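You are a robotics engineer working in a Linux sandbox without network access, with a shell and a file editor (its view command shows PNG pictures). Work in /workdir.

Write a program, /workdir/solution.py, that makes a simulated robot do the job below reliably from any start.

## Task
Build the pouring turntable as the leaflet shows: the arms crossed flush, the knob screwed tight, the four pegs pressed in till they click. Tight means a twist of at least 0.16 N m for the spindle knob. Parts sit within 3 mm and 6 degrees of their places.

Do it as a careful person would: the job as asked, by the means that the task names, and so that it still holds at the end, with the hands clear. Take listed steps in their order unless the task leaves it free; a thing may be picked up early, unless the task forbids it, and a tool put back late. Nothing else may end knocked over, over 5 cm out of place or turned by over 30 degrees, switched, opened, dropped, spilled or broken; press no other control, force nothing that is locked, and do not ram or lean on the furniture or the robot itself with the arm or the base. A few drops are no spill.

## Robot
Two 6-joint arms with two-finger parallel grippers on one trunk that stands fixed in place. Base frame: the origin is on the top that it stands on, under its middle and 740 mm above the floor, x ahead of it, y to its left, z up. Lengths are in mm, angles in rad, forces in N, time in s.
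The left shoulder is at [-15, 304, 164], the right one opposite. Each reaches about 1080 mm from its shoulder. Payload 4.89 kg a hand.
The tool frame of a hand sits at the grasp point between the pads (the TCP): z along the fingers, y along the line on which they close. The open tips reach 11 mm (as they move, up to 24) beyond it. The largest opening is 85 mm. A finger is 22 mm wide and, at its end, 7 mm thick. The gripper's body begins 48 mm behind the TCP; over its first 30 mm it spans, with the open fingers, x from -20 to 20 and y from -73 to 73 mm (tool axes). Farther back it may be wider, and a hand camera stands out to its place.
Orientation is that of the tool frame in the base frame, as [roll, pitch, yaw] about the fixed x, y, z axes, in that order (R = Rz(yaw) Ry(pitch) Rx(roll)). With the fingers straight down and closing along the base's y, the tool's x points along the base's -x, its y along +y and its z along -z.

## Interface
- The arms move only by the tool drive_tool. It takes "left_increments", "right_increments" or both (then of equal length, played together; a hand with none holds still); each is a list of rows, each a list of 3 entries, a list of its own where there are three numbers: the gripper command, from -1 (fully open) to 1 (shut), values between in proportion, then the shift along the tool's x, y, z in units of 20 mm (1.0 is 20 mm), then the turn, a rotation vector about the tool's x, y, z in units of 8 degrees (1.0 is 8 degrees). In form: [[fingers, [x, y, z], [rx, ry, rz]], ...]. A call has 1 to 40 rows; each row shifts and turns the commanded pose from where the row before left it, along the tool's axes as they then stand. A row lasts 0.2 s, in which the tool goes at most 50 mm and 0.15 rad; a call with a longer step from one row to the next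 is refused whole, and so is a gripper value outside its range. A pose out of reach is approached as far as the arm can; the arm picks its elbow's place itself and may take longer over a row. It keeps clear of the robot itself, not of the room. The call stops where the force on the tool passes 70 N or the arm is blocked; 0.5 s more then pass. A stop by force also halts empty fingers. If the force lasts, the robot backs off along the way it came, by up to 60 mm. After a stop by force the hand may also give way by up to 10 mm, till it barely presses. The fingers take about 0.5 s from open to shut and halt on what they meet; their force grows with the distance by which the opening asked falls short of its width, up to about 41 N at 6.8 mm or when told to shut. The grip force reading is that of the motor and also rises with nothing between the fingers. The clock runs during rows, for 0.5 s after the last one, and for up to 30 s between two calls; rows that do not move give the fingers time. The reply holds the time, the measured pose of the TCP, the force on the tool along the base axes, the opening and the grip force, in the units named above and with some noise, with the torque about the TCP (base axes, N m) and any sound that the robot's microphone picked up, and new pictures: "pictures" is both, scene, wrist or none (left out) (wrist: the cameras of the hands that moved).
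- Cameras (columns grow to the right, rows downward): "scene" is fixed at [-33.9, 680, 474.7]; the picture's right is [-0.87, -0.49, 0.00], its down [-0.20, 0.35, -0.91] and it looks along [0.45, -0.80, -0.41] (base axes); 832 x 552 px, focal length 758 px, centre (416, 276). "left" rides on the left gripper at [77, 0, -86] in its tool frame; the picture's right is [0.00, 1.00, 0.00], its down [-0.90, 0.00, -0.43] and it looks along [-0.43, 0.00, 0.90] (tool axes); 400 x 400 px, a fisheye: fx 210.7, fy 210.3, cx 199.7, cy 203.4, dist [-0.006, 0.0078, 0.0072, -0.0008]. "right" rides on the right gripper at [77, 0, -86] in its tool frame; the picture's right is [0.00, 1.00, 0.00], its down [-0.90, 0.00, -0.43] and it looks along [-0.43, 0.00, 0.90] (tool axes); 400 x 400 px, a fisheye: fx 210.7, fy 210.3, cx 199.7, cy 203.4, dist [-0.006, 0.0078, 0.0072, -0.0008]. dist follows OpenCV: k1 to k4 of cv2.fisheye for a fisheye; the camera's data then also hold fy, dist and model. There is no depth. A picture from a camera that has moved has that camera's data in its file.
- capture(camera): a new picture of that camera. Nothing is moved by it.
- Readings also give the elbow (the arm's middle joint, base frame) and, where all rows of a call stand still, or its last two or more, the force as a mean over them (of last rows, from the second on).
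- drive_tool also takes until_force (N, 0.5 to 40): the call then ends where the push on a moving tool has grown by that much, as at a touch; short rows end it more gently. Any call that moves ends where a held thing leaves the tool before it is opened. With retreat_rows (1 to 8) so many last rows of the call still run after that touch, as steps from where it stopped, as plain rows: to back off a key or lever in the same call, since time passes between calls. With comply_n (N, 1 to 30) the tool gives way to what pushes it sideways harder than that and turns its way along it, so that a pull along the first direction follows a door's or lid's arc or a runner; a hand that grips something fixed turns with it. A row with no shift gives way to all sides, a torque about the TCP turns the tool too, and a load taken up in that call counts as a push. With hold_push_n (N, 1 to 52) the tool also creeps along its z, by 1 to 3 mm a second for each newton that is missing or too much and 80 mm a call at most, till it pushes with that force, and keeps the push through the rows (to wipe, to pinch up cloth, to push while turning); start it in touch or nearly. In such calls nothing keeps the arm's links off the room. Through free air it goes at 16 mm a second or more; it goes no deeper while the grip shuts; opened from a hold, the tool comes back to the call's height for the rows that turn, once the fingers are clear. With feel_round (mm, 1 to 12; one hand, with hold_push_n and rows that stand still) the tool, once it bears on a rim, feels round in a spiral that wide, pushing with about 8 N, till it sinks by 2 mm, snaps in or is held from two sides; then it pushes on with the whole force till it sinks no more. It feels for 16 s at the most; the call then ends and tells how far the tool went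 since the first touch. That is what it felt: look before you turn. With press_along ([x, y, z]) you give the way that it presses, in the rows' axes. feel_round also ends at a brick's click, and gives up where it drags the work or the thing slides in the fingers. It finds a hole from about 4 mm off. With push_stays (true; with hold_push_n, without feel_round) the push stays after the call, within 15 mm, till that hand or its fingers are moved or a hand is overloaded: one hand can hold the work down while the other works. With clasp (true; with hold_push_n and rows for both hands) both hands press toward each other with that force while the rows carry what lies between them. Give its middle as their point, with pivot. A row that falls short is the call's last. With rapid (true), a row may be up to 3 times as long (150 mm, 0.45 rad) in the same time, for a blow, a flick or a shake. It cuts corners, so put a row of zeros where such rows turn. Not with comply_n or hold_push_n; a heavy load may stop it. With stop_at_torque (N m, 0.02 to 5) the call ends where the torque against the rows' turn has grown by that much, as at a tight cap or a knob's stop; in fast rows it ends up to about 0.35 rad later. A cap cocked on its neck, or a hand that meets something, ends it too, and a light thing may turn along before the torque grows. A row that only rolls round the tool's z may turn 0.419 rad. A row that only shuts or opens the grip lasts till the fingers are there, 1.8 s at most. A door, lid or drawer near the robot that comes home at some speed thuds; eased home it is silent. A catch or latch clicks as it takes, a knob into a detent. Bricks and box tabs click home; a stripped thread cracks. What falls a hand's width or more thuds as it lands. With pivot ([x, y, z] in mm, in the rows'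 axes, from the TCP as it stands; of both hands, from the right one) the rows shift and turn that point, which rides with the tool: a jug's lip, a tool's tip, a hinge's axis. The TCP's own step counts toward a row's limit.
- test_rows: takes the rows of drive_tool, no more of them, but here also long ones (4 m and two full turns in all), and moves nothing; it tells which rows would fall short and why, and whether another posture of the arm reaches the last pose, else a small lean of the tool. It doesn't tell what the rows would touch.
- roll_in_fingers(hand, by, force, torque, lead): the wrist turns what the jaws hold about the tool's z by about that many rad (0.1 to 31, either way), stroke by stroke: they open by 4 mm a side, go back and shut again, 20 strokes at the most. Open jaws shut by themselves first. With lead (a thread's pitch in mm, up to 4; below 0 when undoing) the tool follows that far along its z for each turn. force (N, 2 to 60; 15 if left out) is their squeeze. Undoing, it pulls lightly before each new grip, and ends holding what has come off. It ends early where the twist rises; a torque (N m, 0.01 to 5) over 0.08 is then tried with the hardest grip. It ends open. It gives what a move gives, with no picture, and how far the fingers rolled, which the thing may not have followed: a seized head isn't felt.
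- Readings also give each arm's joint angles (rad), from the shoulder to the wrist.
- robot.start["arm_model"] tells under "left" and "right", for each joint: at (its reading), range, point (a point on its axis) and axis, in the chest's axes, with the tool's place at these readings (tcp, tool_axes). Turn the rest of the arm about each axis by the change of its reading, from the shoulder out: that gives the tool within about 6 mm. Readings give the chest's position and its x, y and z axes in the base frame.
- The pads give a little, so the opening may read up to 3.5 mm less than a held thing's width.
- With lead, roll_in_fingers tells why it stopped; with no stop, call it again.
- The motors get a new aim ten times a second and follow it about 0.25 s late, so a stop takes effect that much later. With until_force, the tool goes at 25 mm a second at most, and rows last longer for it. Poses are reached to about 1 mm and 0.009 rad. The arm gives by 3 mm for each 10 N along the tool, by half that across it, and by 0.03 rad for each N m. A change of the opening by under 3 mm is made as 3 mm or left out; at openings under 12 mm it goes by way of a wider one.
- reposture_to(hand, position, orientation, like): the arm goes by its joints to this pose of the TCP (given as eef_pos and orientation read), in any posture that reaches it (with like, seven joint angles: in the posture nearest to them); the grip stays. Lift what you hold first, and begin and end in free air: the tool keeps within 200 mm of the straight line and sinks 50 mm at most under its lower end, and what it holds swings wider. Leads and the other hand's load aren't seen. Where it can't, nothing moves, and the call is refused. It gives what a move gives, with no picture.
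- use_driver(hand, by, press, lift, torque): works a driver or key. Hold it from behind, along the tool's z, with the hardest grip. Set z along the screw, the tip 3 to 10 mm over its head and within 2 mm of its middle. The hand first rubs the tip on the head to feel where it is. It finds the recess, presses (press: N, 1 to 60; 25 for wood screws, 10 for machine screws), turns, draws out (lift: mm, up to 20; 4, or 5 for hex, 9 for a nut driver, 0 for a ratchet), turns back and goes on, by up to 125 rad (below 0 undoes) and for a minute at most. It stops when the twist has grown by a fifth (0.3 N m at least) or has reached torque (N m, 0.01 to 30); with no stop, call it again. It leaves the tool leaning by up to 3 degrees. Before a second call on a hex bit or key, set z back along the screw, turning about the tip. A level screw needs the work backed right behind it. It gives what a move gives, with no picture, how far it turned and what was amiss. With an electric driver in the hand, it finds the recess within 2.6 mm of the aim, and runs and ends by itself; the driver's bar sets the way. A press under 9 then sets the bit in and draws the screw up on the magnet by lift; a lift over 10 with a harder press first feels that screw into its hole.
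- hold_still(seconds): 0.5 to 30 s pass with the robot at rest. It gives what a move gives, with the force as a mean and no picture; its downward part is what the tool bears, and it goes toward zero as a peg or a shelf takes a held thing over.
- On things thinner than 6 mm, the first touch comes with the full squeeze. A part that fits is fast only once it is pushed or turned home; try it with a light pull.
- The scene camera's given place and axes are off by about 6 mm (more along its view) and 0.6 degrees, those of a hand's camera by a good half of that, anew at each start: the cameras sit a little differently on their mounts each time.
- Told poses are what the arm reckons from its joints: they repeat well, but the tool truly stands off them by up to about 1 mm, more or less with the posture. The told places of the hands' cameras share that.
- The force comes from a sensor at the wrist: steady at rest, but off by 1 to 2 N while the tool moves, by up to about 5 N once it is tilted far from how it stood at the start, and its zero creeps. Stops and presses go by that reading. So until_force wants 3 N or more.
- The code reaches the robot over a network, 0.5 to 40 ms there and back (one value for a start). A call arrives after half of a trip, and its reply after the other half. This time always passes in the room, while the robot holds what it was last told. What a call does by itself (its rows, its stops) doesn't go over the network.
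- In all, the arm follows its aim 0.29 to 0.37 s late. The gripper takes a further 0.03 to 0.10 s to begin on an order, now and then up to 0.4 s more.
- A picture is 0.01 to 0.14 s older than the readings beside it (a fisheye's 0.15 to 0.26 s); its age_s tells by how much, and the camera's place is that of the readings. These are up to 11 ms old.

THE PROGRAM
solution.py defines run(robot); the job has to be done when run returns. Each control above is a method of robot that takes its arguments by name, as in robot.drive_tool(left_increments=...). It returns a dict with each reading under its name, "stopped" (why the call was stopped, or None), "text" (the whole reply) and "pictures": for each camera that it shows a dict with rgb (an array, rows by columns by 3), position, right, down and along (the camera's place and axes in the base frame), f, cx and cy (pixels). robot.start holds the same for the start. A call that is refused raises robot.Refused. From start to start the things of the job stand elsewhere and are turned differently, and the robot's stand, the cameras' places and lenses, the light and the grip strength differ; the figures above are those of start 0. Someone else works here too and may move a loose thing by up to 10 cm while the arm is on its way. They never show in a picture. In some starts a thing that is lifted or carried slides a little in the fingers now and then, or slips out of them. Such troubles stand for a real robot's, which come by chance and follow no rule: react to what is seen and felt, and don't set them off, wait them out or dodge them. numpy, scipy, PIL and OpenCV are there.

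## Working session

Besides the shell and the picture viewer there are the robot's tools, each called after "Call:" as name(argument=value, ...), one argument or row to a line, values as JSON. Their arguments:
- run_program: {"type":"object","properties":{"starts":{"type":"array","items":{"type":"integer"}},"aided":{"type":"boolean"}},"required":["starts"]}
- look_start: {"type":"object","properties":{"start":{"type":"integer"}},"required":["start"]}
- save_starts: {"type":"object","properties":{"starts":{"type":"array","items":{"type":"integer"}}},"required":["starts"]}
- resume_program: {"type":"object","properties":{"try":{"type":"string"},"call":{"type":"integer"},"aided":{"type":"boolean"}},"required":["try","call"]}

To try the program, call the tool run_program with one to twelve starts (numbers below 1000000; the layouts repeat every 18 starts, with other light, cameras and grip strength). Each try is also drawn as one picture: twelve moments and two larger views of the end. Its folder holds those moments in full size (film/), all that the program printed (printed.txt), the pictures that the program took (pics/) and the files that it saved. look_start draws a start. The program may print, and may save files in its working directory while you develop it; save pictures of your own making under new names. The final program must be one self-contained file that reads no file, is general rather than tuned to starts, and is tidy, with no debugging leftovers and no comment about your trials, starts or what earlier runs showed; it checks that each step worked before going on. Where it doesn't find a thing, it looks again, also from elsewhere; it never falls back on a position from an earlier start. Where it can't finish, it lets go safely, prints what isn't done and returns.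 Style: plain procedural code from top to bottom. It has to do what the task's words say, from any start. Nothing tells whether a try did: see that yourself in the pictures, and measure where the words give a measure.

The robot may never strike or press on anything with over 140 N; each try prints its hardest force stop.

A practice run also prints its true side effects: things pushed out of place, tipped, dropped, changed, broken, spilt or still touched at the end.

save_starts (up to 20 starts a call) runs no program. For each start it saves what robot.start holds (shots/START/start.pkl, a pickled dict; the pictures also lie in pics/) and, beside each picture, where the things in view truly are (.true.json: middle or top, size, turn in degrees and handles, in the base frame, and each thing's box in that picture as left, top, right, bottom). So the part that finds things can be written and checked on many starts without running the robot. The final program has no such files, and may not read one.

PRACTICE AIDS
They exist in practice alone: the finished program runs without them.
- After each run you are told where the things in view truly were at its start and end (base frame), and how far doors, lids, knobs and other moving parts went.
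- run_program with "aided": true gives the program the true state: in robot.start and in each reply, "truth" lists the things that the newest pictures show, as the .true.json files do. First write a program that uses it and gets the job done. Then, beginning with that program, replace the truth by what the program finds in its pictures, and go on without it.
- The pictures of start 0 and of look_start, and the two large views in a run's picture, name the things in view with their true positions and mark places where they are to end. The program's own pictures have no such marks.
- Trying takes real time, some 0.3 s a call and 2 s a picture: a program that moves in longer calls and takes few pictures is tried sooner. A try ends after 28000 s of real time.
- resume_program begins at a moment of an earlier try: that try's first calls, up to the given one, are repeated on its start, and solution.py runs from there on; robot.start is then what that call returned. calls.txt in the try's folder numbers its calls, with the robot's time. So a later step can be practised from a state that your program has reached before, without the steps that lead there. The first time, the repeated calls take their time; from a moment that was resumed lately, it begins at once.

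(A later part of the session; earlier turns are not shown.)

View /workdir/pics/leaf.png

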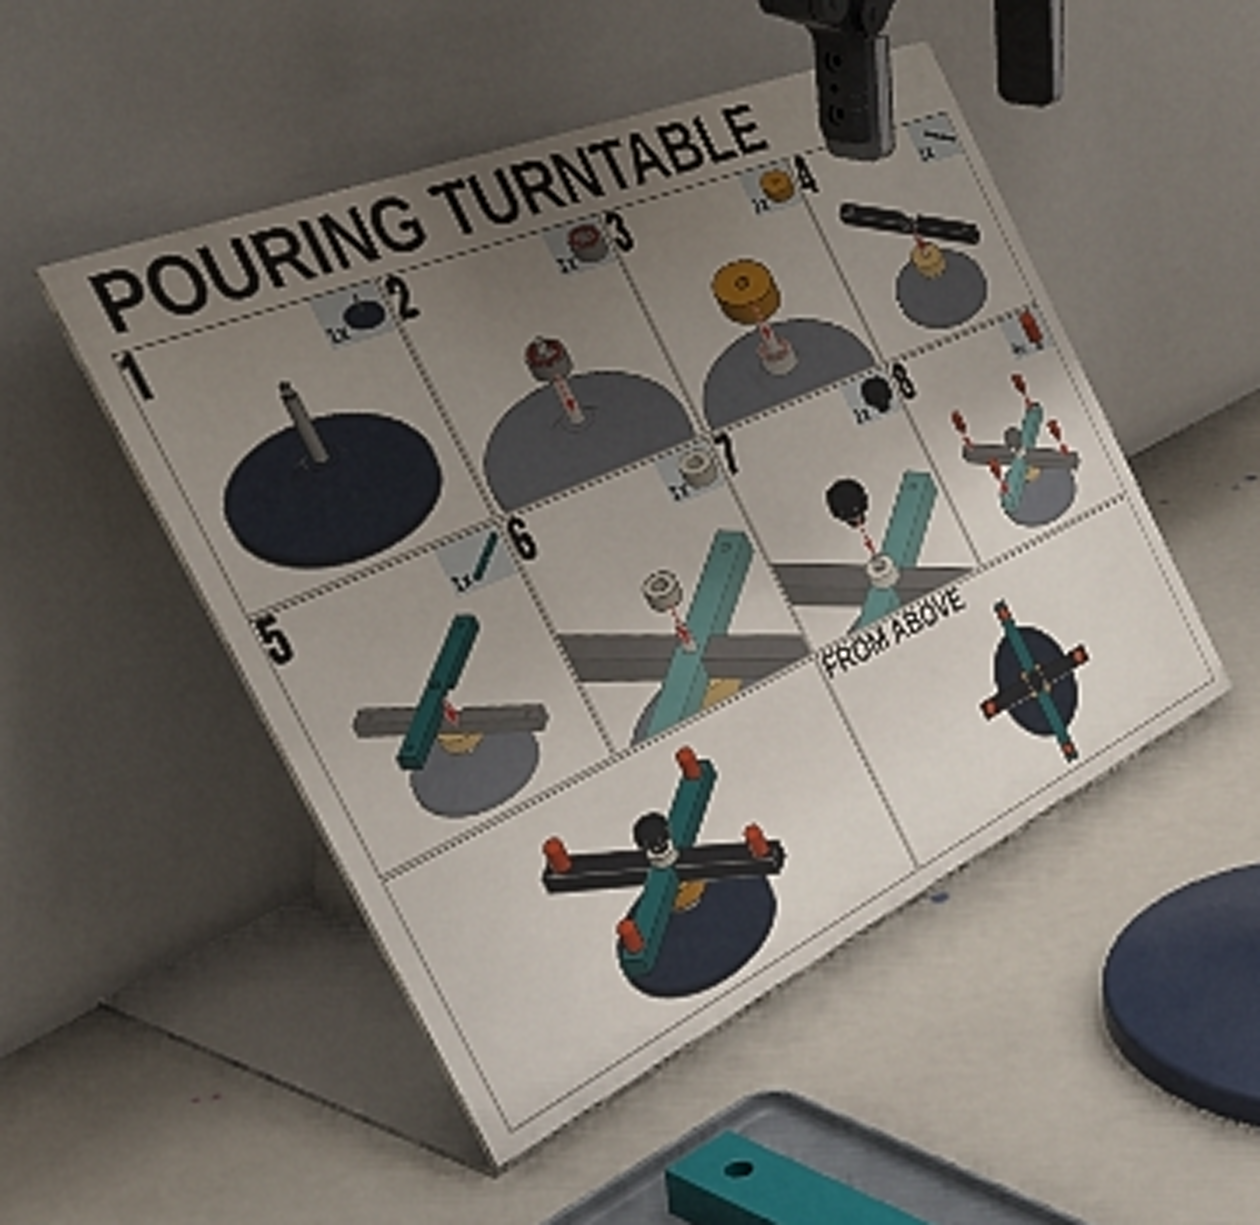

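View /workdir/pics/m0.png

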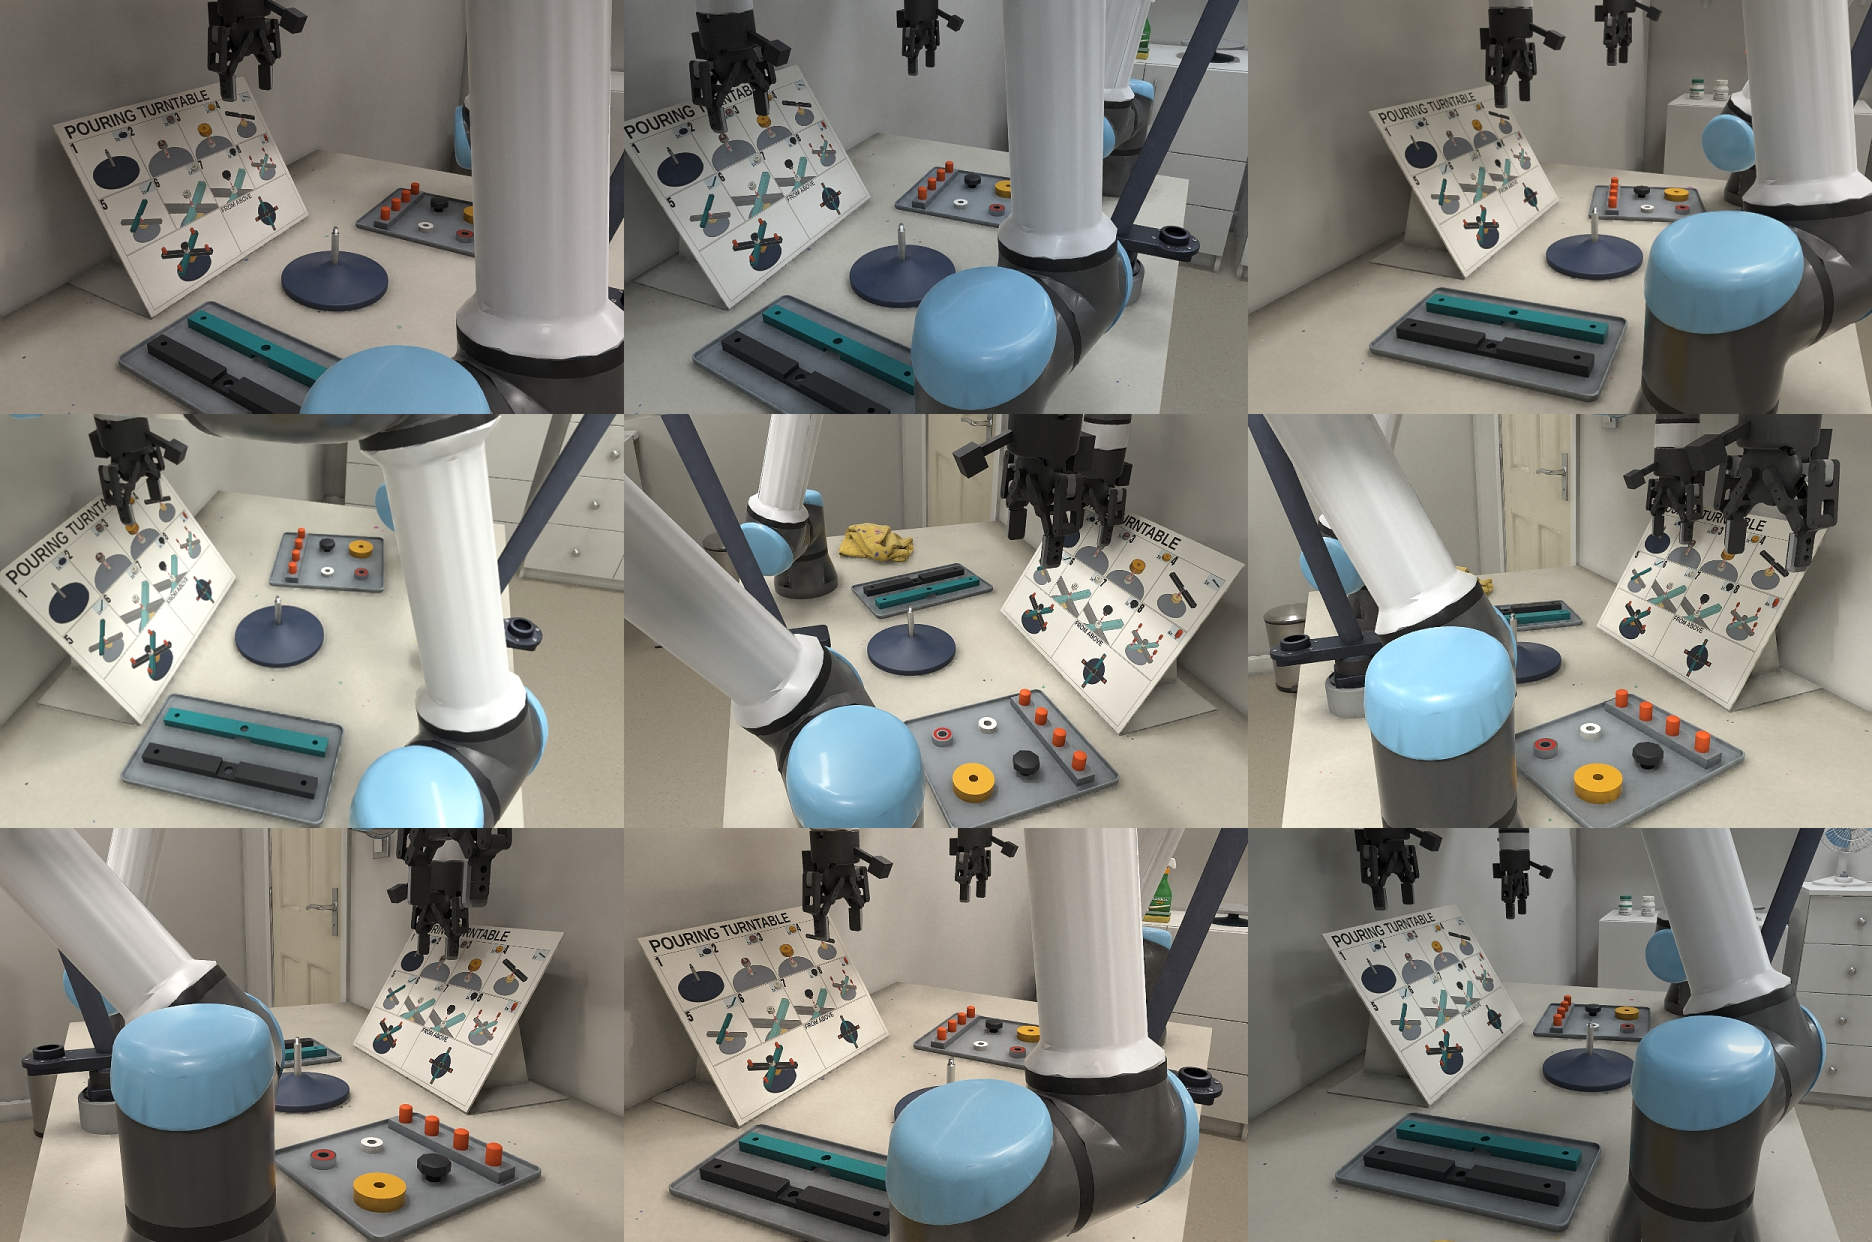

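View /workdir/pics/m1.png

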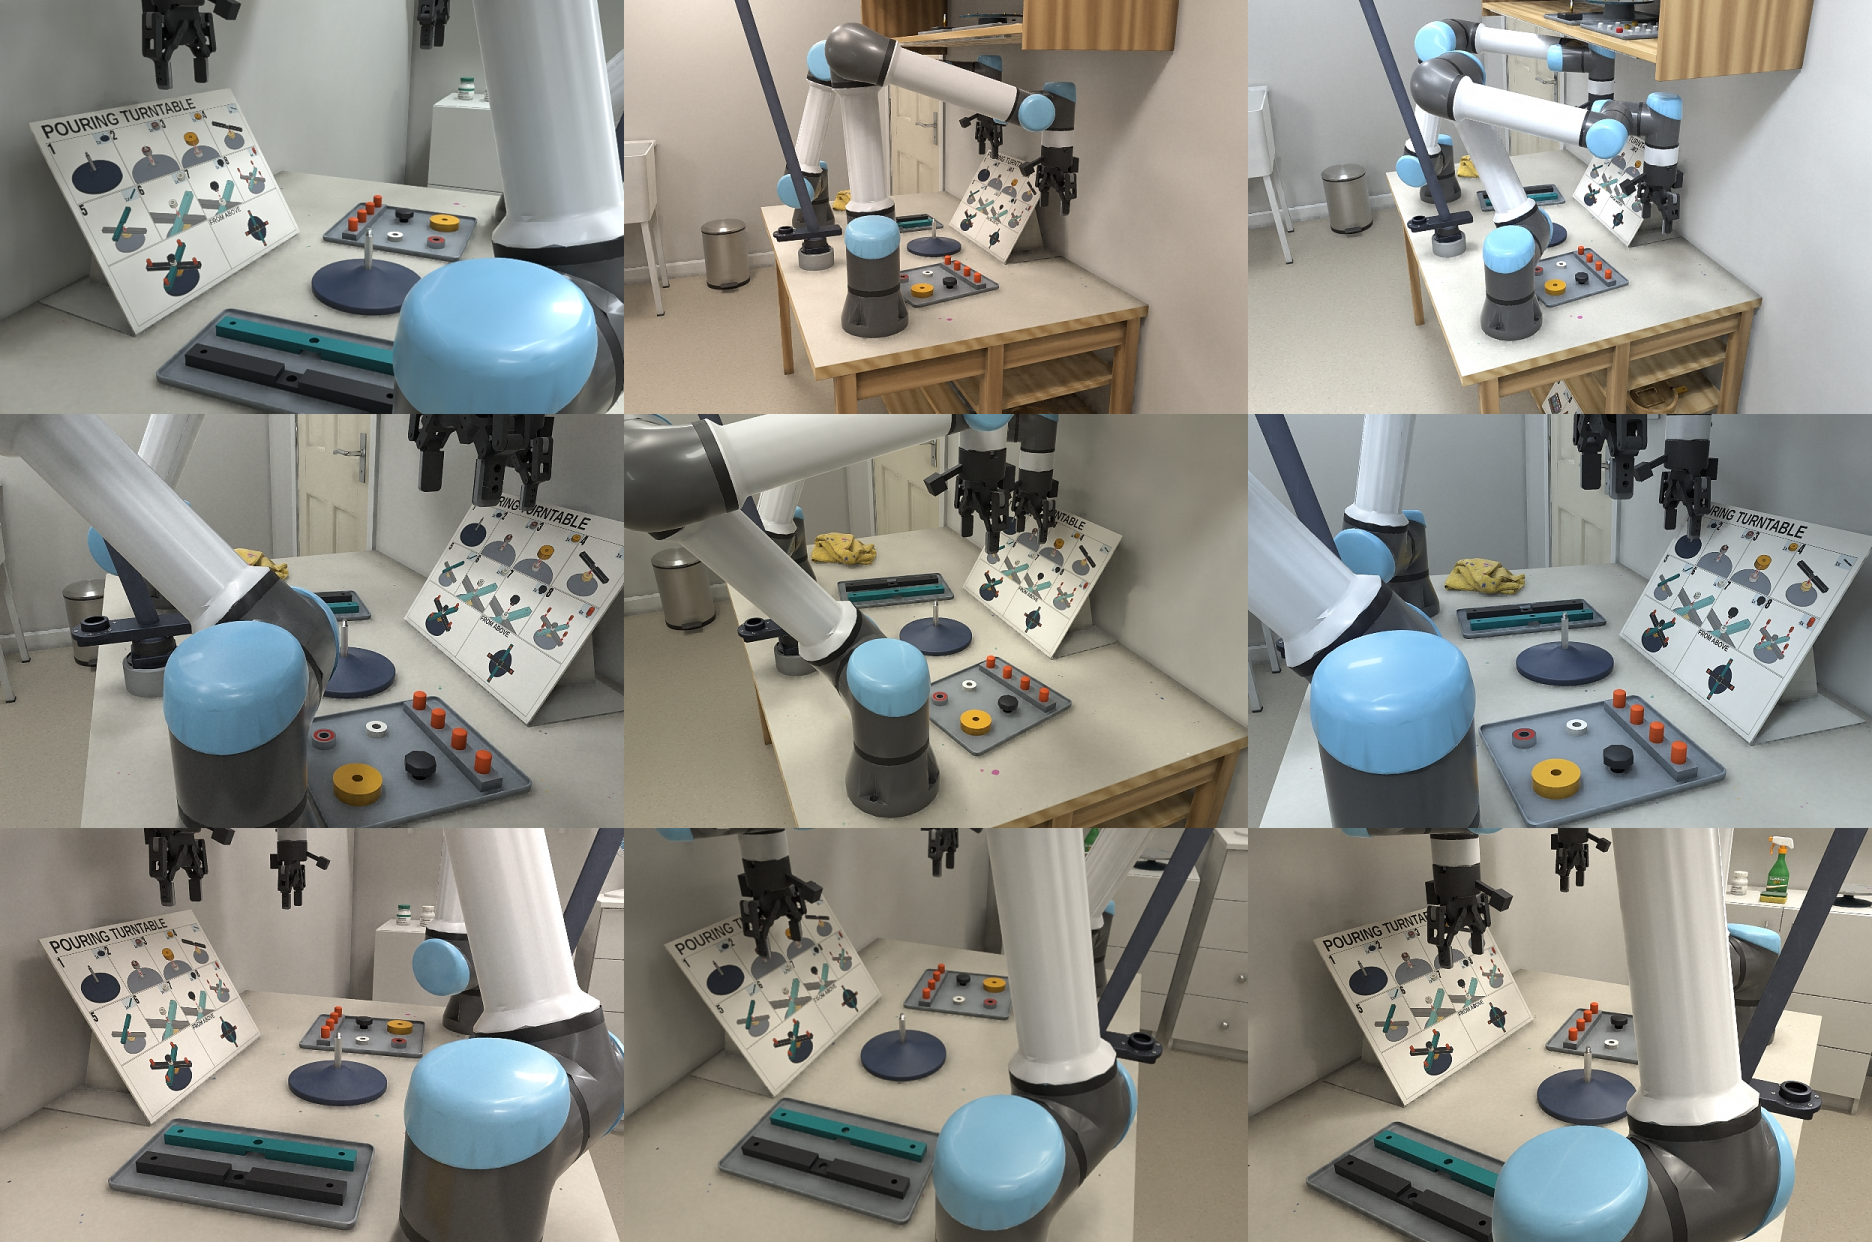

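```bash
cd /workdir; python3 -c "
import json,pickle,numpy as np
for i in range(18):
    T={}
    pegs=set()
    for c in ['scene','left','right']:
        for t in json.load(open(f'shots/{i}/pics/000_{c}.true.json'))['things']:
            if t['name']=='canvas peg': pegs.add(tuple(t['centre']))
            else: T[t['name']]=t
    d=pickle.load(open(f'shots/{i}/start.pkl','rb'))
    print(i,'L',d['left_eef_pos'],d['left_orientation'],'R',d['right_eef_pos'],d['right_orientation'],d['chest position'])
    print('   ',d['left_joint angles'],d['right_joint angles'])
    print('   ','; '.join(f\"{n.split()[-2][:5] if n.split()[-1] in('arm','tray') else n.split()[-1]} {int(t['centre'][0])},{int(t['centre'][1])},{int(t['centre'][2])}@{int(t['yaw'])}\" for n,t in T.items()))
    print('   ',sorted(pegs,key=lambda p:p[1]))
"
python3 -c "
import cv2,numpy as np
for c in ['left','right']:
    ims=[cv2.imread(f'shots/{i}/pics/000_{c}.png') for i in range(18)]
    ims=[cv2.resize(i,(320,320),interpolation=cv2.INTER_AREA) for i in ims]
    cv2.imwrite(f'pics/m{c}.png',np.vstack([np.hstack(ims[r*6:r*6+6]) for r in range(3)]))
"
```

```text
0 L [474.6, -8.4, 298.5] [3.141, 0.0, -3.14] R [295.1, -770.1, 312.4] [-3.142, -0.002, 3.14] [0.1, 0.1, 164.0]
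    [0.576, 0.216, 0.0, 1.454, 1.67, 1.571, 0.576] [-1.302, -0.216, 0.0, 1.85, 1.634, 1.573, -1.3]
    foot 331,-23,49@-2; bearing 194,-270,10@89; disc 198,-370,12@89; collar 269,-272,9@89; black 323,261,12@175; teal 316,192,12@175; knob 278,-372,17@89; leaflet 596,-11,133@-92; arms 319,227,6@-95
    [(342.0, -403.0, 24.0), (343.0, -353.0, 24.0), (344.0, -303.0, 24.0), (345.0, -253.0, 24.0)]
1 L [539.3, 155.0, 254.2] [-3.141, 0.0, -3.14] R [502.8, -391.5, 223.2] [3.142, 0.002, 3.142] [0.1, 0.0, 163.9]
    [0.258, 0.117, 0.0, 1.684, 1.803, 1.571, 0.26] [-0.243, -0.119, 0.0, 2.004, 1.887, 1.571, -0.243]
    foot 305,100,49@12; bearing 239,-173,10@92; disc 248,-273,12@92; collar 314,-171,9@92; black 310,365,12@171; teal 300,296,12@171; knob 328,-270,17@92; leaflet 594,77,133@-89; parts 316,-226,9@-88; arms 305,331,6@-99
    [(393.0, -298.0, 24.0), (392.0, -248.0, 24.0), (390.0, -198.0, 24.0), (389.0, -148.0, 24.0)]
2 L [474.4, -14.1, 265.9] [3.141, -0.001, 3.142] R [399.2, -394.3, 312.8] [-3.141, 0.0, 3.142] [0.1, -0.0, 164.0]
    [0.583, 0.237, 0.0, 1.511, 1.747, 1.571, 0.585] [-0.33, -0.436, 0.0, 1.993, 1.557, 1.571, -0.33]
    foot 303,29,49@-121; bearing 203,-259,10@106; disc 235,-353,12@106; collar 276,-238,9@106; black 328,343,12@-176; teal 333,274,12@-176; knob 312,-332,17@106; leaflet 571,-21,133@-88; parts 290,-291,9@-74; arms 331,309,6@-86
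    [(383.0, -343.0, 24.0), (369.0, -295.0, 24.0), (356.0, -247.0, 24.0), (342.0, -199.0, 24.0)]
3 L [561.0, 10.1, 252.5] [3.141, 0.0, 3.141] R [489.6, -521.9, 253.3] [3.141, 0.0, 3.141] [0.2, -0.0, 163.9]
    [0.478, 0.354, 0.0, 1.391, 1.747, 1.571, 0.478] [-0.543, -0.145, 0.0, 1.946, 1.801, 1.571, -0.541]
    foot 334,1,49@102; bearing 219,-233,10@98; disc 238,-332,12@98; collar 293,-223,9@98; black 314,307,12@-179; teal 315,237,12@-179; knob 317,-320,17@98; leaflet 580,52,133@-89; parts 301,-277,9@-82; arms 314,272,6@-89
    [(386.0, -340.0, 24.0), (379.0, -291.0, 24.0), (372.0, -241.0, 24.0), (364.0, -192.0, 24.0)]
4 L [560.8, 28.1, 222.7] [-3.142, 0.0, 3.142] R [301.8, -244.7, 327.4] [3.141, 0.0, -3.142] [0.1, 0.1, 164.1]
    [0.452, 0.342, 0.0, 1.487, 1.827, 1.571, 0.452] [0.162, -0.552, 0.0, 2.012, 1.461, 1.571, 0.162]
    foot 230,65,49@-74; bearing 211,-194,10@94; disc 224,-293,12@94; collar 286,-188,9@94; black 313,349,12@-168; teal 328,280,12@-168; knob 304,-287,17@94; leaflet 560,-45,133@-87; parts 290,-243,9@-86; arms 320,315,6@-78
    [(371.0, -312.0, 24.0), (367.0, -262.0, 24.0), (363.0, -212.0, 24.0), (359.0, -162.0, 24.0)]
5 L [560.7, 22.8, 221.9] [3.141, 0.0, -3.14] R [404.4, -388.9, 279.4] [-3.142, 0.0, -3.142] [-0.1, 0.0, 164.1]
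    [0.459, 0.351, 0.0, 1.477, 1.826, 1.571, 0.461] [-0.309, -0.417, 0.0, 2.066, 1.649, 1.571, -0.309]
    foot 264,54,49@91; bearing 212,-247,10@104; disc 241,-342,12@104; collar 284,-228,9@104; black 333,338,12@174; teal 325,268,12@174; knob 319,-323,17@104; leaflet 591,-31,133@-88; parts 298,-281,9@-76; arms 329,303,6@-96
    [(389.0, -336.0, 24.0), (377.0, -287.0, 24.0), (365.0, -239.0, 24.0), (352.0, -190.0, 24.0)]
6 L [559.2, 49.0, 223.0] [-3.142, 0.0, -3.14] R [304.1, -364.7, 321.5] [3.141, 0.0, -3.142] [-0.0, -0.2, 163.9]
    [0.422, 0.309, 0.0, 1.531, 1.84, 1.571, 0.422] [-0.344, -0.7, 0.0, 2.08, 1.379, 1.571, -0.344]
    foot 284,13,49@-23; bearing 231,-241,10@103; disc 259,-337,12@103; collar 304,-224,9@103; black 274,274,12@-178; teal 277,205,12@-178; knob 336,-319,17@103; leaflet 586,46,133@-90; parts 317,-278,9@-77; arms 275,239,6@-88
    [(407.0, -334.0, 24.0), (395.0, -285.0, 24.0), (384.0, -237.0, 24.0), (373.0, -188.0, 24.0)]
7 L [474.6, -4.8, 256.4] [-3.142, 0.0, -3.14] R [431.0, -450.7, 264.7] [-3.141, 0.0, 3.142] [0.2, 0.1, 163.9]
    [0.569, 0.225, 0.0, 1.552, 1.777, 1.571, 0.571] [-0.45, -0.337, 0.0, 2.058, 1.721, 1.571, -0.452]
    foot 242,58,49@-122; bearing 228,-211,10@91; disc 235,-311,12@91; collar 303,-210,9@91; black 318,328,12@-176; teal 323,258,12@-176; knob 315,-310,17@91; leaflet 594,22,133@-90; parts 304,-265,9@-89; arms 321,293,6@-86
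    [(381.0, -338.0, 24.0), (380.0, -288.0, 24.0), (379.0, -238.0, 24.0), (378.0, -188.0, 24.0)]
8 L [598.5, 5.9, 293.1] [3.142, 0.0, -3.14] R [522.1, -429.9, 223.0] [3.141, 0.002, 3.141] [-0.1, -0.0, 164.0]
    [0.457, 0.422, 0.0, 1.19, 1.613, 1.571, 0.457] [-0.316, -0.072, 0.0, 1.962, 1.892, 1.571, -0.314]
    foot 239,12,49@144; bearing 200,-208,10@95; disc 214,-307,12@95; collar 274,-201,9@95; black 327,368,12@177; teal 322,299,12@177; knob 294,-300,17@95; leaflet 542,-6,133@-92; parts 280,-256,9@-85
    [(361.0, -324.0, 24.0), (357.0, -274.0, 24.0), (352.0, -224.0, 24.0), (347.0, -174.0, 24.0)]
9 L [560.8, 35.8, 304.7] [-3.138, 0.0, -3.136] R [260.6, -287.8, 350.9] [3.141, 0.0, -3.142] [-0.0, -0.2, 164.0]
    [0.44, 0.298, 0.0, 1.332, 1.632, 1.567, 0.443] [-0.01, -0.712, 0.0, 2.007, 1.293, 1.571, -0.01]
    foot 273,5,49@-160; bearing 211,-197,10@90; disc 216,-297,12@90; collar 286,-197,9@90; black 273,270,12@-178; teal 276,200,12@-178; knob 296,-297,17@90; leaflet 576,40,133@-95; parts 286,-252,9@-90
    [(361.0, -327.0, 24.0), (361.0, -277.0, 24.0), (361.0, -227.0, 24.0), (361.0, -177.0, 24.0)]
10 L [559.5, 40.4, 285.4] [3.142, 0.0, 3.142] R [523.3, -405.3, 223.5] [-3.138, 0.0, -3.138] [0.1, 0.2, 163.9]
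    [0.435, 0.295, 0.0, 1.388, 1.681, 1.571, 0.435] [-0.26, -0.068, 0.0, 1.957, 1.89, 1.574, -0.264]
    foot 366,14,49@-153; bearing 191,-215,10@98; disc 210,-314,12@98; collar 265,-205,9@98; black 327,323,12@-179; teal 328,253,12@-179; knob 290,-302,17@98; leaflet 599,15,133@-90; parts 273,-259,9@-82; dial 517,35,665@-90; movement 404,35,671@-90; dial 562,35,693@-90
    [(358.0, -322.0, 24.0), (351.0, -273.0, 24.0), (344.0, -223.0, 24.0), (336.0, -174.0, 24.0)]
11 L [473.1, -40.6, 296.0] [3.142, 0.0, -3.142] R [398.5, -499.0, 246.3] [-3.138, 0.002, -3.14] [-0.0, -0.0, 164.1]
    [0.621, 0.271, 0.0, 1.391, 1.662, 1.571, 0.623] [-0.625, -0.403, 0.0, 2.147, 1.747, 1.573, -0.627]
    foot 285,-21,49@-1; bearing 196,-235,10@95; disc 209,-334,12@95; collar 270,-228,9@95; black 327,320,12@172; teal 317,251,12@172; knob 289,-327,17@95; leaflet 599,15,133@-90; parts 275,-283,9@-85; dial 517,35,665@-90; movement 404,35,671@-90; marker 457,-157,650@90
    [(356.0, -352.0, 24.0), (352.0, -302.0, 24.0), (348.0, -252.0, 24.0), (343.0, -202.0, 24.0)]
12 L [552.8, -97.6, 280.1] [-3.14, 0.002, -3.14] R [272.3, -389.6, 348.1] [-3.14, 0.0, -3.141] [-0.0, 0.0, 164.0]
    [0.621, 0.517, 0.0, 1.084, 1.602, 1.571, 0.621] [-0.532, -0.796, 0.0, 2.033, 1.239, 1.573, -0.531]
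    foot 295,-68,49@-17; bearing 197,-250,10@90; disc 202,-350,12@90; collar 272,-250,9@90; black 313,288,12@170; teal 302,219,12@170; knob 282,-350,17@90; leaflet 585,-95,133@-94; parts 272,-305,9@-90
    [(347.0, -379.0, 24.0), (347.0, -329.0, 24.0), (347.0, -279.0, 24.0), (346.0, -229.0, 24.0)]
13 L [561.0, -4.0, 223.3] [-3.14, 0.002, -3.14] R [279.7, -269.4, 332.7] [-3.141, 0.0, -3.14] [0.1, 0.1, 164.1]
    [0.497, 0.389, 0.0, 1.419, 1.81, 1.571, 0.497] [0.073, -0.646, 0.0, 2.033, 1.389, 1.571, 0.073]
    foot 316,-13,49@-147; bearing 218,-252,10@103; disc 246,-348,12@103; collar 291,-235,9@103; black 324,306,12@170; teal 311,237,12@170; knob 324,-330,17@103; leaflet 598,8,133@-89; parts 303,-288,9@-77; arms 317,271,6@-100
    [(394.0, -344.0, 24.0), (382.0, -295.0, 24.0), (370.0, -247.0, 24.0), (359.0, -198.0, 24.0)]
14 L [554.6, 85.6, 222.8] [3.141, 0.0, -3.141] R [278.4, -270.8, 340.6] [3.141, 0.0, 3.141] [0.0, 0.1, 163.9]
    [0.368, 0.251, 0.0, 1.606, 1.857, 1.571, 0.368] [0.068, -0.646, 0.0, 2.014, 1.368, 1.571, 0.068]
    foot 324,39,49@108; bearing 203,-194,10@97; disc 220,-292,12@97; collar 277,-185,9@97; black 317,332,12@-180; teal 317,262,12@-180; knob 299,-283,17@97; leaflet 571,-62,133@-87; parts 284,-239,9@-83; arms 317,297,6@-90
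    [(367.0, -305.0, 24.0), (361.0, -255.0, 24.0), (355.0, -206.0, 24.0), (349.0, -156.0, 24.0)]
15 L [561.2, -7.6, 307.4] [-3.141, 0.0, -3.141] R [539.4, -512.0, 254.8] [3.142, 0.0, 3.141] [-0.0, 0.0, 163.9]
    [0.501, 0.368, 0.0, 1.232, 1.6, 1.571, 0.501] [-0.468, -0.028, 0.0, 1.834, 1.808, 1.571, -0.468]
    foot 282,-3,49@119; bearing 209,-220,10@94; disc 221,-319,12@94; collar 283,-214,9@94; black 322,317,12@-177; teal 325,247,12@-177; knob 301,-313,17@94; leaflet 599,15,133@-90; parts 288,-269,9@-86
    [(368.0, -338.0, 24.0), (364.0, -288.0, 24.0), (360.0, -238.0, 24.0), (356.0, -188.0, 24.0)]
16 L [556.7, 70.6, 222.7] [3.142, 0.0, -3.139] R [408.9, -384.6, 274.5] [3.141, 0.0, 3.142] [-0.1, -0.1, 164.0]
    [0.391, 0.276, 0.0, 1.574, 1.85, 1.571, 0.393] [-0.291, -0.401, 0.0, 2.072, 1.669, 1.571, -0.291]
    foot 340,30,49@-37; bearing 234,-230,10@97; disc 251,-329,12@97; collar 309,-221,9@97; black 325,343,12@-178; teal 328,273,12@-178; knob 330,-319,17@97; leaflet 593,22,133@-90; parts 315,-276,9@-83; arms 327,308,6@-88
    [(399.0, -341.0, 24.0), (393.0, -292.0, 24.0), (387.0, -242.0, 24.0), (381.0, -192.0, 24.0)]
17 L [473.4, -31.7, 222.7] [3.141, 0.0, -3.142] R [529.0, -592.3, 251.7] [3.141, 0.0, -3.142] [0.2, 0.1, 164.1]
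    [0.609, 0.288, 0.0, 1.559, 1.847, 1.571, 0.609] [-0.625, 0.002, 0.0, 1.813, 1.817, 1.571, -0.625]
    foot 239,-35,49@-28; bearing 199,-245,10@97; disc 215,-344,12@97; collar 273,-236,9@97; black 333,304,12@176; teal 327,234,12@176; knob 295,-334,17@97; leaflet 584,-85,133@-92; parts 280,-291,9@-83; arms 330,269,6@-94
    [(363.0, -357.0, 24.0), (357.0, -307.0, 24.0), (351.0, -257.0, 24.0), (346.0, -208.0, 24.0)]
```

View /workdir/pics/mleft.png

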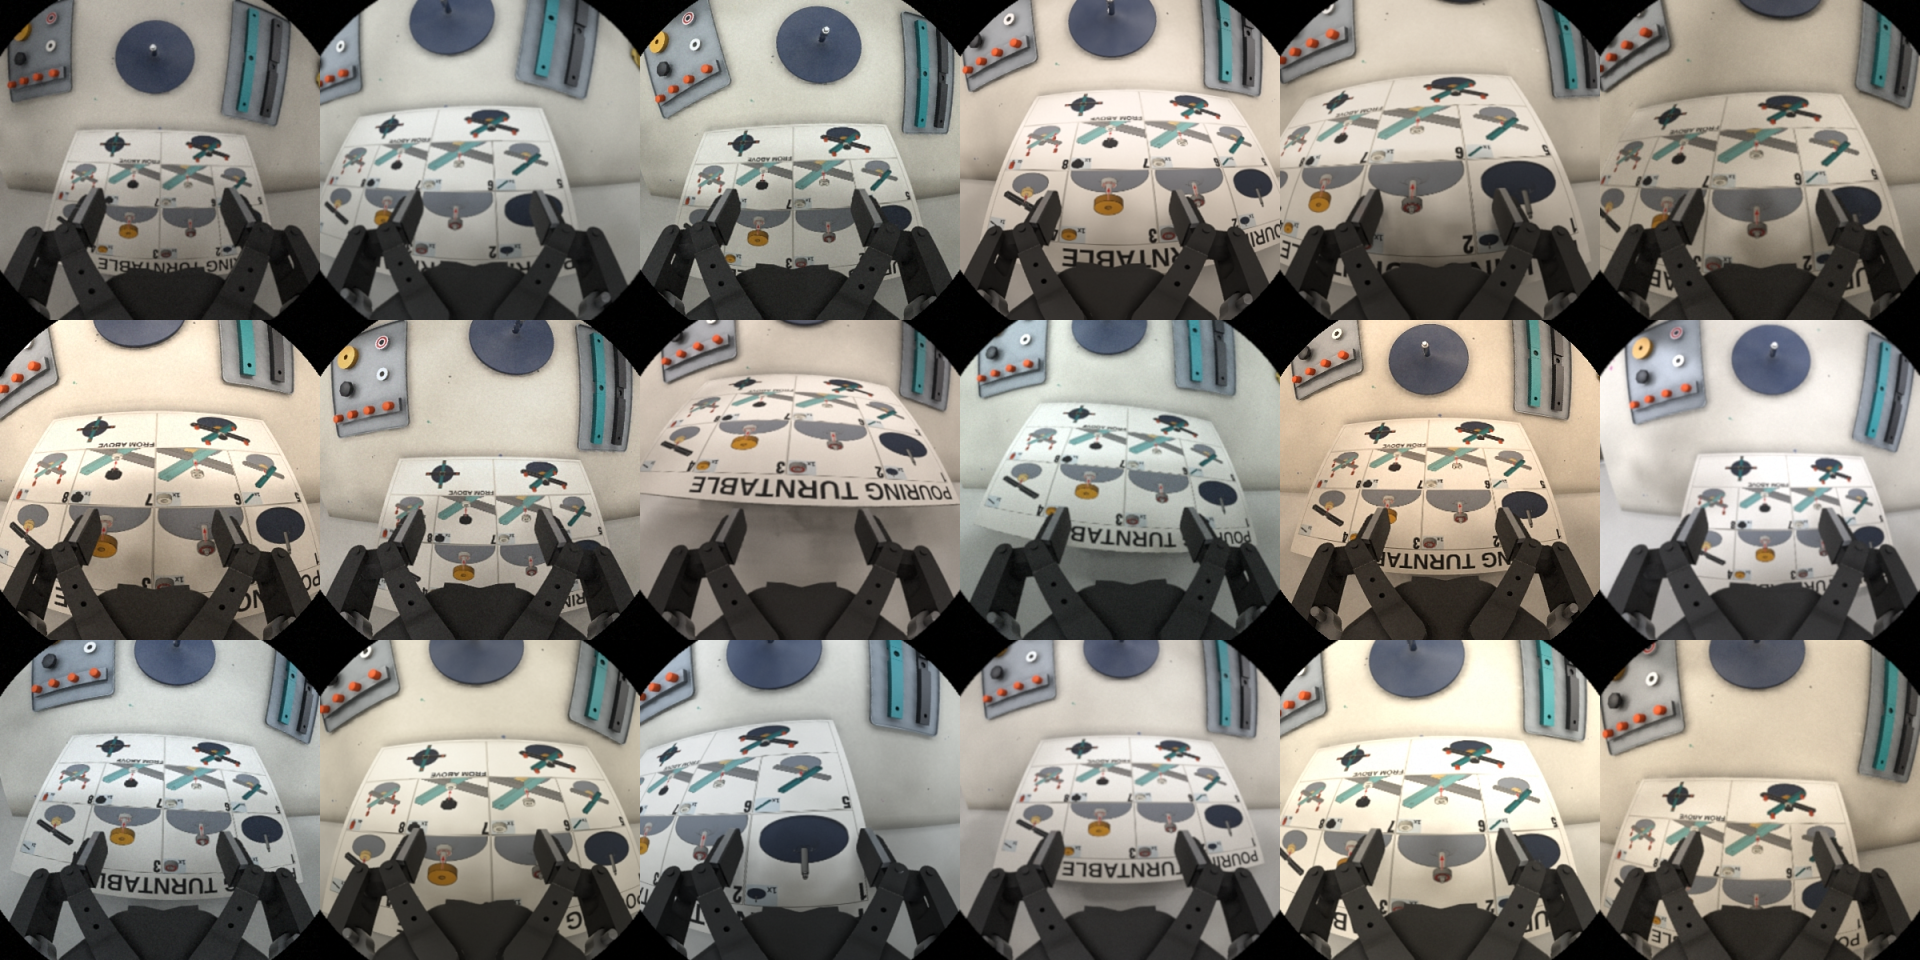

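Call:
look_start(
  start=4,
)

```text
clock: 0.0
left_eef_pos: [560.8, 28.1, 222.7]
left_orientation: [-3.142, 0.0, 3.142]
left_force: [0.0, 0.0, 0.0]
left_torque: [0.0, 0.0, 0.0]
left_finger_gap: 85.1
left_finger_force: 0.0
left_joint angles: [0.452, 0.342, 0.0, 1.487, 1.827, 1.571, 0.452]
left_elbow: [184.9, 351.7, 564.9]
right_eef_pos: [301.8, -244.7, 327.4]
right_orientation: [3.141, 0.0, -3.142]
right_force: [0.0, 0.0, 0.0]
right_torque: [0.0, 0.0, 0.0]
right_finger_gap: 85.1
right_finger_force: 0.0
right_joint angles: [0.162, -0.552, 0.0, 2.012, 1.461, 1.571, 0.162]
right_elbow: [-161.0, -449.1, 525.8]
chest position: [0.1, 0.1, 164.1]
chest axes: [[1.0, 0.0, 0.0], [0.0, 1.0, 0.0], [0.0, 0.0, 1.0]]
pictures: runs/002_start4/pics/000_scene.png, runs/002_start4/pics/000_right.png, runs/002_start4/pics/000_left.png
```

View /workdir/runs/002_start4/pics/000_scene.png

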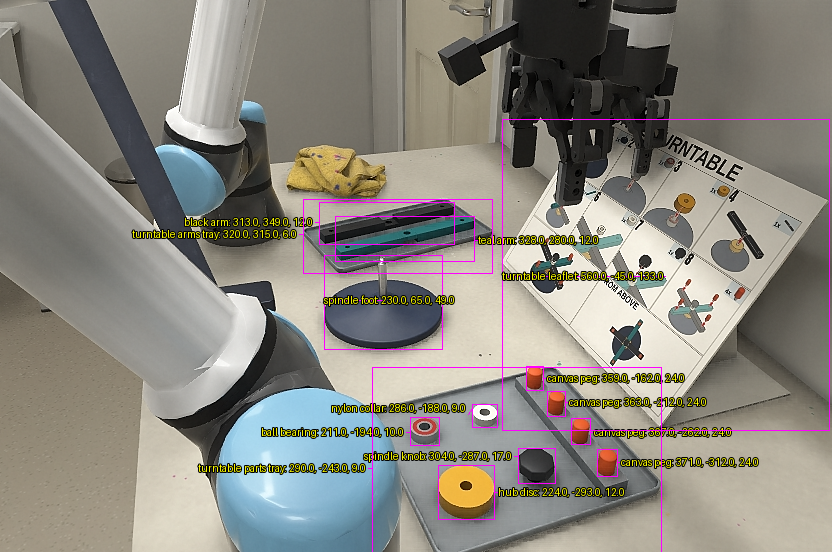

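```bash
mkdir -p /workdir/dev; cd /workdir; cat > dev/lib0.py <<'EOF'
import numpy as np, cv2, pickle, json
from scipy.spatial.transform import Rotation as Rot

S = {}
def note(r):
    S['r'] = r
    return r
def pose(hand):
    r = S['r']
    return np.array(r[hand+'_eef_pos'], float), Rot.from_euler('xyz', r[hand+'_orientation']).as_matrix()
def down(yaw=0.0, lean=0.0):
    # yaw: 0 = camera on the robot's side
    return Rot.from_euler('z', yaw).as_matrix() @ np.diag([-1.0, 1.0, -1.0]) @ Rot.from_euler('y', lean).as_matrix()
def gval(op):
    return float(np.clip(1 - 2*op/85.0, -1, 1))
def rows_to(p0, R0, p1, R1, op, step=40.0, turn=0.14):
    p1 = np.array(p1, float)
    rv = Rot.from_matrix(R0.T @ R1).as_rotvec()
    n = int(max(1, np.ceil(np.linalg.norm(p1-p0)/step), np.ceil(np.linalg.norm(rv)/turn)))
    rows = []
    R = R0
    for i in range(n):
        rows.append([gval(op), (R.T @ (p1-p0)/n/20).tolist(), (rv/n/np.radians(8)).tolist()])
        R = R @ Rot.from_rotvec(rv/n).as_matrix()
    return rows
def still(op, n):
    return [[gval(op), [0,0,0], [0,0,0]] for _ in range(n)]
def go(robot, hand, way, op, step=40.0, settle=1, **kw):
    p, R = pose(hand)
    rows = []
    for p1, R1 in way:
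        R1 = R if R1 is None else R1
        rows += rows_to(p, R, p1, R1, op, step)
        p, R = np.array(p1, float), R1
    rows += still(op, settle)
    while rows:
        r = note(robot.drive_tool(**{hand+'_increments': rows[:40]}, **kw))
        rows = rows[40:]
        if r['stopped']:
            print('STOPPED', r['stopped']); break
    q, Q = pose(hand)
    print(hand, 'to', np.round(p,1), 'err', np.round(q-p,1), np.round(Rot.from_matrix(Q@R.T).as_rotvec(),4), 'F', r[hand+'_force'], 'gap', r[hand+'_finger_gap'], 't', r['clock'])
    return r
def T(name, r=None):
    return [t for t in (r or S['r0'])['truth'] if t['name']==name]
EOF
cat > dev/e1.py <<'EOF'
def run(robot):
    note(robot.start); S['r0']=robot.start
    print(robot.start['truth'])
    p,R = pose('left')
    r=go(robot,'left',[([330,0,280],down())],85,pictures='both')
    print(r['text']); print(r.keys())
    foot=np.array(T('spindle foot')[0]['centre'])
    # leaflet
    r=go(robot,'left',[([400,0,200],down(0,-0.6))],85,pictures='wrist')
    r=go(robot,'left',[([330,0,250],down())],85)
    r=go(robot,'left',[([foot[0],foot[1],130],down())],85,pictures='wrist')
    r=go(robot,'left',[([foot[0],foot[1],105],down())],85,pictures='wrist')
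    r=go(robot,'left',[([foot[0]-20,foot[1],130],down(0,-0.3)),([foot[0]-30,foot[1],100],down(0,-0.8))],85,pictures='wrist')
    r=go(robot,'left',[([foot[0]-20,foot[1],180],down()),([320,227,180],down())],85,pictures='wrist')
    r=go(robot,'left',[([320,227,70],down())],85,pictures='wrist')
    r=go(robot,'left',[([320,227,70],down(-np.pi/2))],85,pictures='wrist')
    r=go(robot,'left',[([320,227,200],down(-np.pi/2)),([280,-310,200],down(-np.pi/2))],85,pictures='both')
    r=go(robot,'left',[([280,-310,120],down(-np.pi/2))],85,pictures='wrist')
    for n in ['ball bearing','hub disc','nylon collar','spindle knob','canvas peg']:
        c=np.array(T(n)[0]['centre'])
        r=go(robot,'left',[([c[0],c[1],70],down(-np.pi/2))],85,pictures='both')
        print(r['left_joint angles'])
    print(r['text'])
    r=robot.capture(camera='left'); print(r.keys(), r['text'])
    p,R=pose('left')
    r=robot.test_rows(left_increments=rows_to(p,R,[198,-370,20],down(0),85,step=400,turn=3)); print(r)
EOF
cat dev/lib0.py dev/e1.py > solution.py
```

```text
(no output)
```

Call:
run_program(
  starts=[0],
  aided=true,
)

```text
start 0: the program ran to its end; ended at 29 s after 18 calls; force stops 0; side effects: none; picture: runs/003_start0/film.png
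truly, at the start (base frame, mm): spindle foot middle [331.0, -23.0, 49.0], turned -2.0 degrees; ball bearing middle [194.0, -270.0, 10.0], turned 89.0 degrees; hub disc middle [198.0, -370.0, 12.0], turned 89.0 degrees; nylon collar middle [269.0, -272.0, 9.0], turned 89.0 degrees; black arm middle [323.0, 261.0, 12.0], turned 175.0 degrees; teal arm middle [316.0, 192.0, 12.0], turned 175.0 degrees; spindle knob middle [278.0, -372.0, 17.0], turned 89.0 degrees; canvas peg middle [345.0, -253.0, 24.0], turned 89.0 degrees; canvas peg middle [344.0, -303.0, 24.0], turned 89.0 degrees; canvas peg middle [343.0, -353.0, 24.0], turned 89.0 degrees; canvas peg middle [342.0, -403.0, 24.0], turned 89.0 degrees; turntable leaflet middle [596.0, -11.0, 133.0], turned -92.0 degrees; turntable arms tray middle [319.0, 227.0, 6.0], turned -95.0 degrees
truly, at the end (base frame, mm): spindle foot middle [331.0, -23.0, 49.0], turned -2.0 degrees; ball bearing middle [194.0, -270.0, 10.0], turned 89.0 degrees; hub disc middle [198.0, -370.0, 12.0], turned 89.0 degrees; nylon collar middle [269.0, -272.0, 9.0], turned 89.0 degrees; black arm middle [323.0, 261.0, 12.0], turned 175.0 degrees; teal arm middle [316.0, 192.0, 12.0], turned 175.0 degrees; spindle knob middle [278.0, -372.0, 17.0], turned 89.0 degrees; canvas peg middle [345.0, -253.0, 24.0], turned 89.0 degrees; canvas peg middle [344.0, -303.0, 24.0], turned 89.0 degrees; canvas peg middle [343.0, -353.0, 24.0], turned 89.0 degrees; canvas peg middle [342.0, -403.0, 24.0], turned 89.0 degrees; turntable parts tray middle [268.0, -327.0, 9.0], turned -91.0 degrees; turntable leaflet middle [596.0, -11.0, 133.0], turned -92.0 degrees
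int angles: [-1.302, -0.216, 0.0, 1.85, 1.634, 1.573, -1.3]
right_elbow: [43.2, -330.1, 579.0]
left joints allow a turn about the tool's z of: [2.443, -3.491]
chest position: [0.1, 0.1, 164.0]
chest axes: [[1.0, 0.0, 0.0], [0.0, 1.0, 0.0], [0.0, 0.0, 1.0]]
dict_keys(['stopped', 'text', 'taken', 'truth', 'pictures']) taken
{'stopped': None, 'text': 'left hand would fall short: row 1 (row 1: the arm would meet the other arm; short by 140.0 mm and 1.117 rad; no clear posture reaches the last pose from here)', 'left hand would fall short': 'row 1 (row 1: the arm would meet the other arm; short by 140.0 mm and 1.117 rad; no clear posture reaches the last pose from here)', 'truth': [{'name': 'spindle foot', 'centre': [331.0, -23.0, 49.0], 'size': [170.0, 170.0, 98.0], 'yaw': -2.0, 'tilt': 0, 'foot_top_z': [0.0, 98.0]}, {'name': 'ball bearing', 'centre': [194.0, -270.0, 10.0], 'size': [32.0, 32.0, 12.0], 'yaw': 89.0, 'tilt': 0, 'foot_top_z': [4.0, 16.0]}, {'name': 'hub disc', 'centre': [198.0, -370.0, 12.0], 'size': [56.0, 56.0, 16.0], 'yaw': 89.0, 'tilt': 0, 'foot_top_z': [4.0, 20.0]}, {'name': 'nylon collar', 'centre': [269.0, -272.0, 9.0], 'size': [28.0, 28.0, 10.0], 'yaw': 89.0, 'tilt': 0, 'foot_top_z': [4.0, 14.0]}, {'name': 'black arm', 'centre': [323.0, 261.0, 12.0], 'size': [260.0, 26.0, 16.0], 'yaw': 175.0, 'tilt': 0, 'foot_top_z': [4.0, 20.0]}, {'name': 'teal arm', 'centre': [316.0, 192.0, 12.0], 'size': [260.0, 26.0, 16.0], 'yaw': 175.0, 'tilt': 0, 'foot_top_z': [4.0, 20.0]}, {'name': 'spindle knob', 'centre': [278.0, -372.0, 17.0], 'size': [38.0, 38.0, 25.0], 'yaw': 89.0, 'tilt': 0, 'foot_top_z': [4.0, 29.0]}, {'name': 'canvas peg', 'centre': [345.0, -253.0, 24.0], 'size': [18.0, 18.0, 34.0], 'yaw': 89.0, 'tilt': 0, 'foot_top_z': [7.0, 41.0]}, {'name': 'canvas peg',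 'centre': [344.0, -303.0, 24.0], 'size': [18.0, 18.0, 34.0], 'yaw': 89.0, 'tilt': 0, 'foot_top_z': [7.0, 41.0]}, {'name': 'canvas peg', 'centre': [343.0, -353.0, 24.0], 'size': [18.0, 18.0, 34.0], 'yaw': 89.0, 'tilt': 0, 'foot_top_z': [7.0, 41.0]}, {'name': 'canvas peg', 'centre': [342.0, -403.0, 24.0], 'size': [18.0, 18.0, 34.0], 'yaw': 89.0, 'tilt': 0, 'foot_top_z': [7.0, 41.0]}, {'name': 'turntable parts tray', 'centre': [268.0, -327.0, 9.0], 'size': [220.0, 250.0, 18.0], 'yaw': -91.0, 'tilt': 0, 'foot_top_z': [0.0, 18.0]}, {'name': 'turntable leaflet', 'centre': [596.0, -11.0, 133.0], 'size': [420.0, 193.0, 265.0], 'yaw': -92.0, 'tilt': 0, 'foot_top_z': [0.0, 265.0]}], 'pictures': {}}
```

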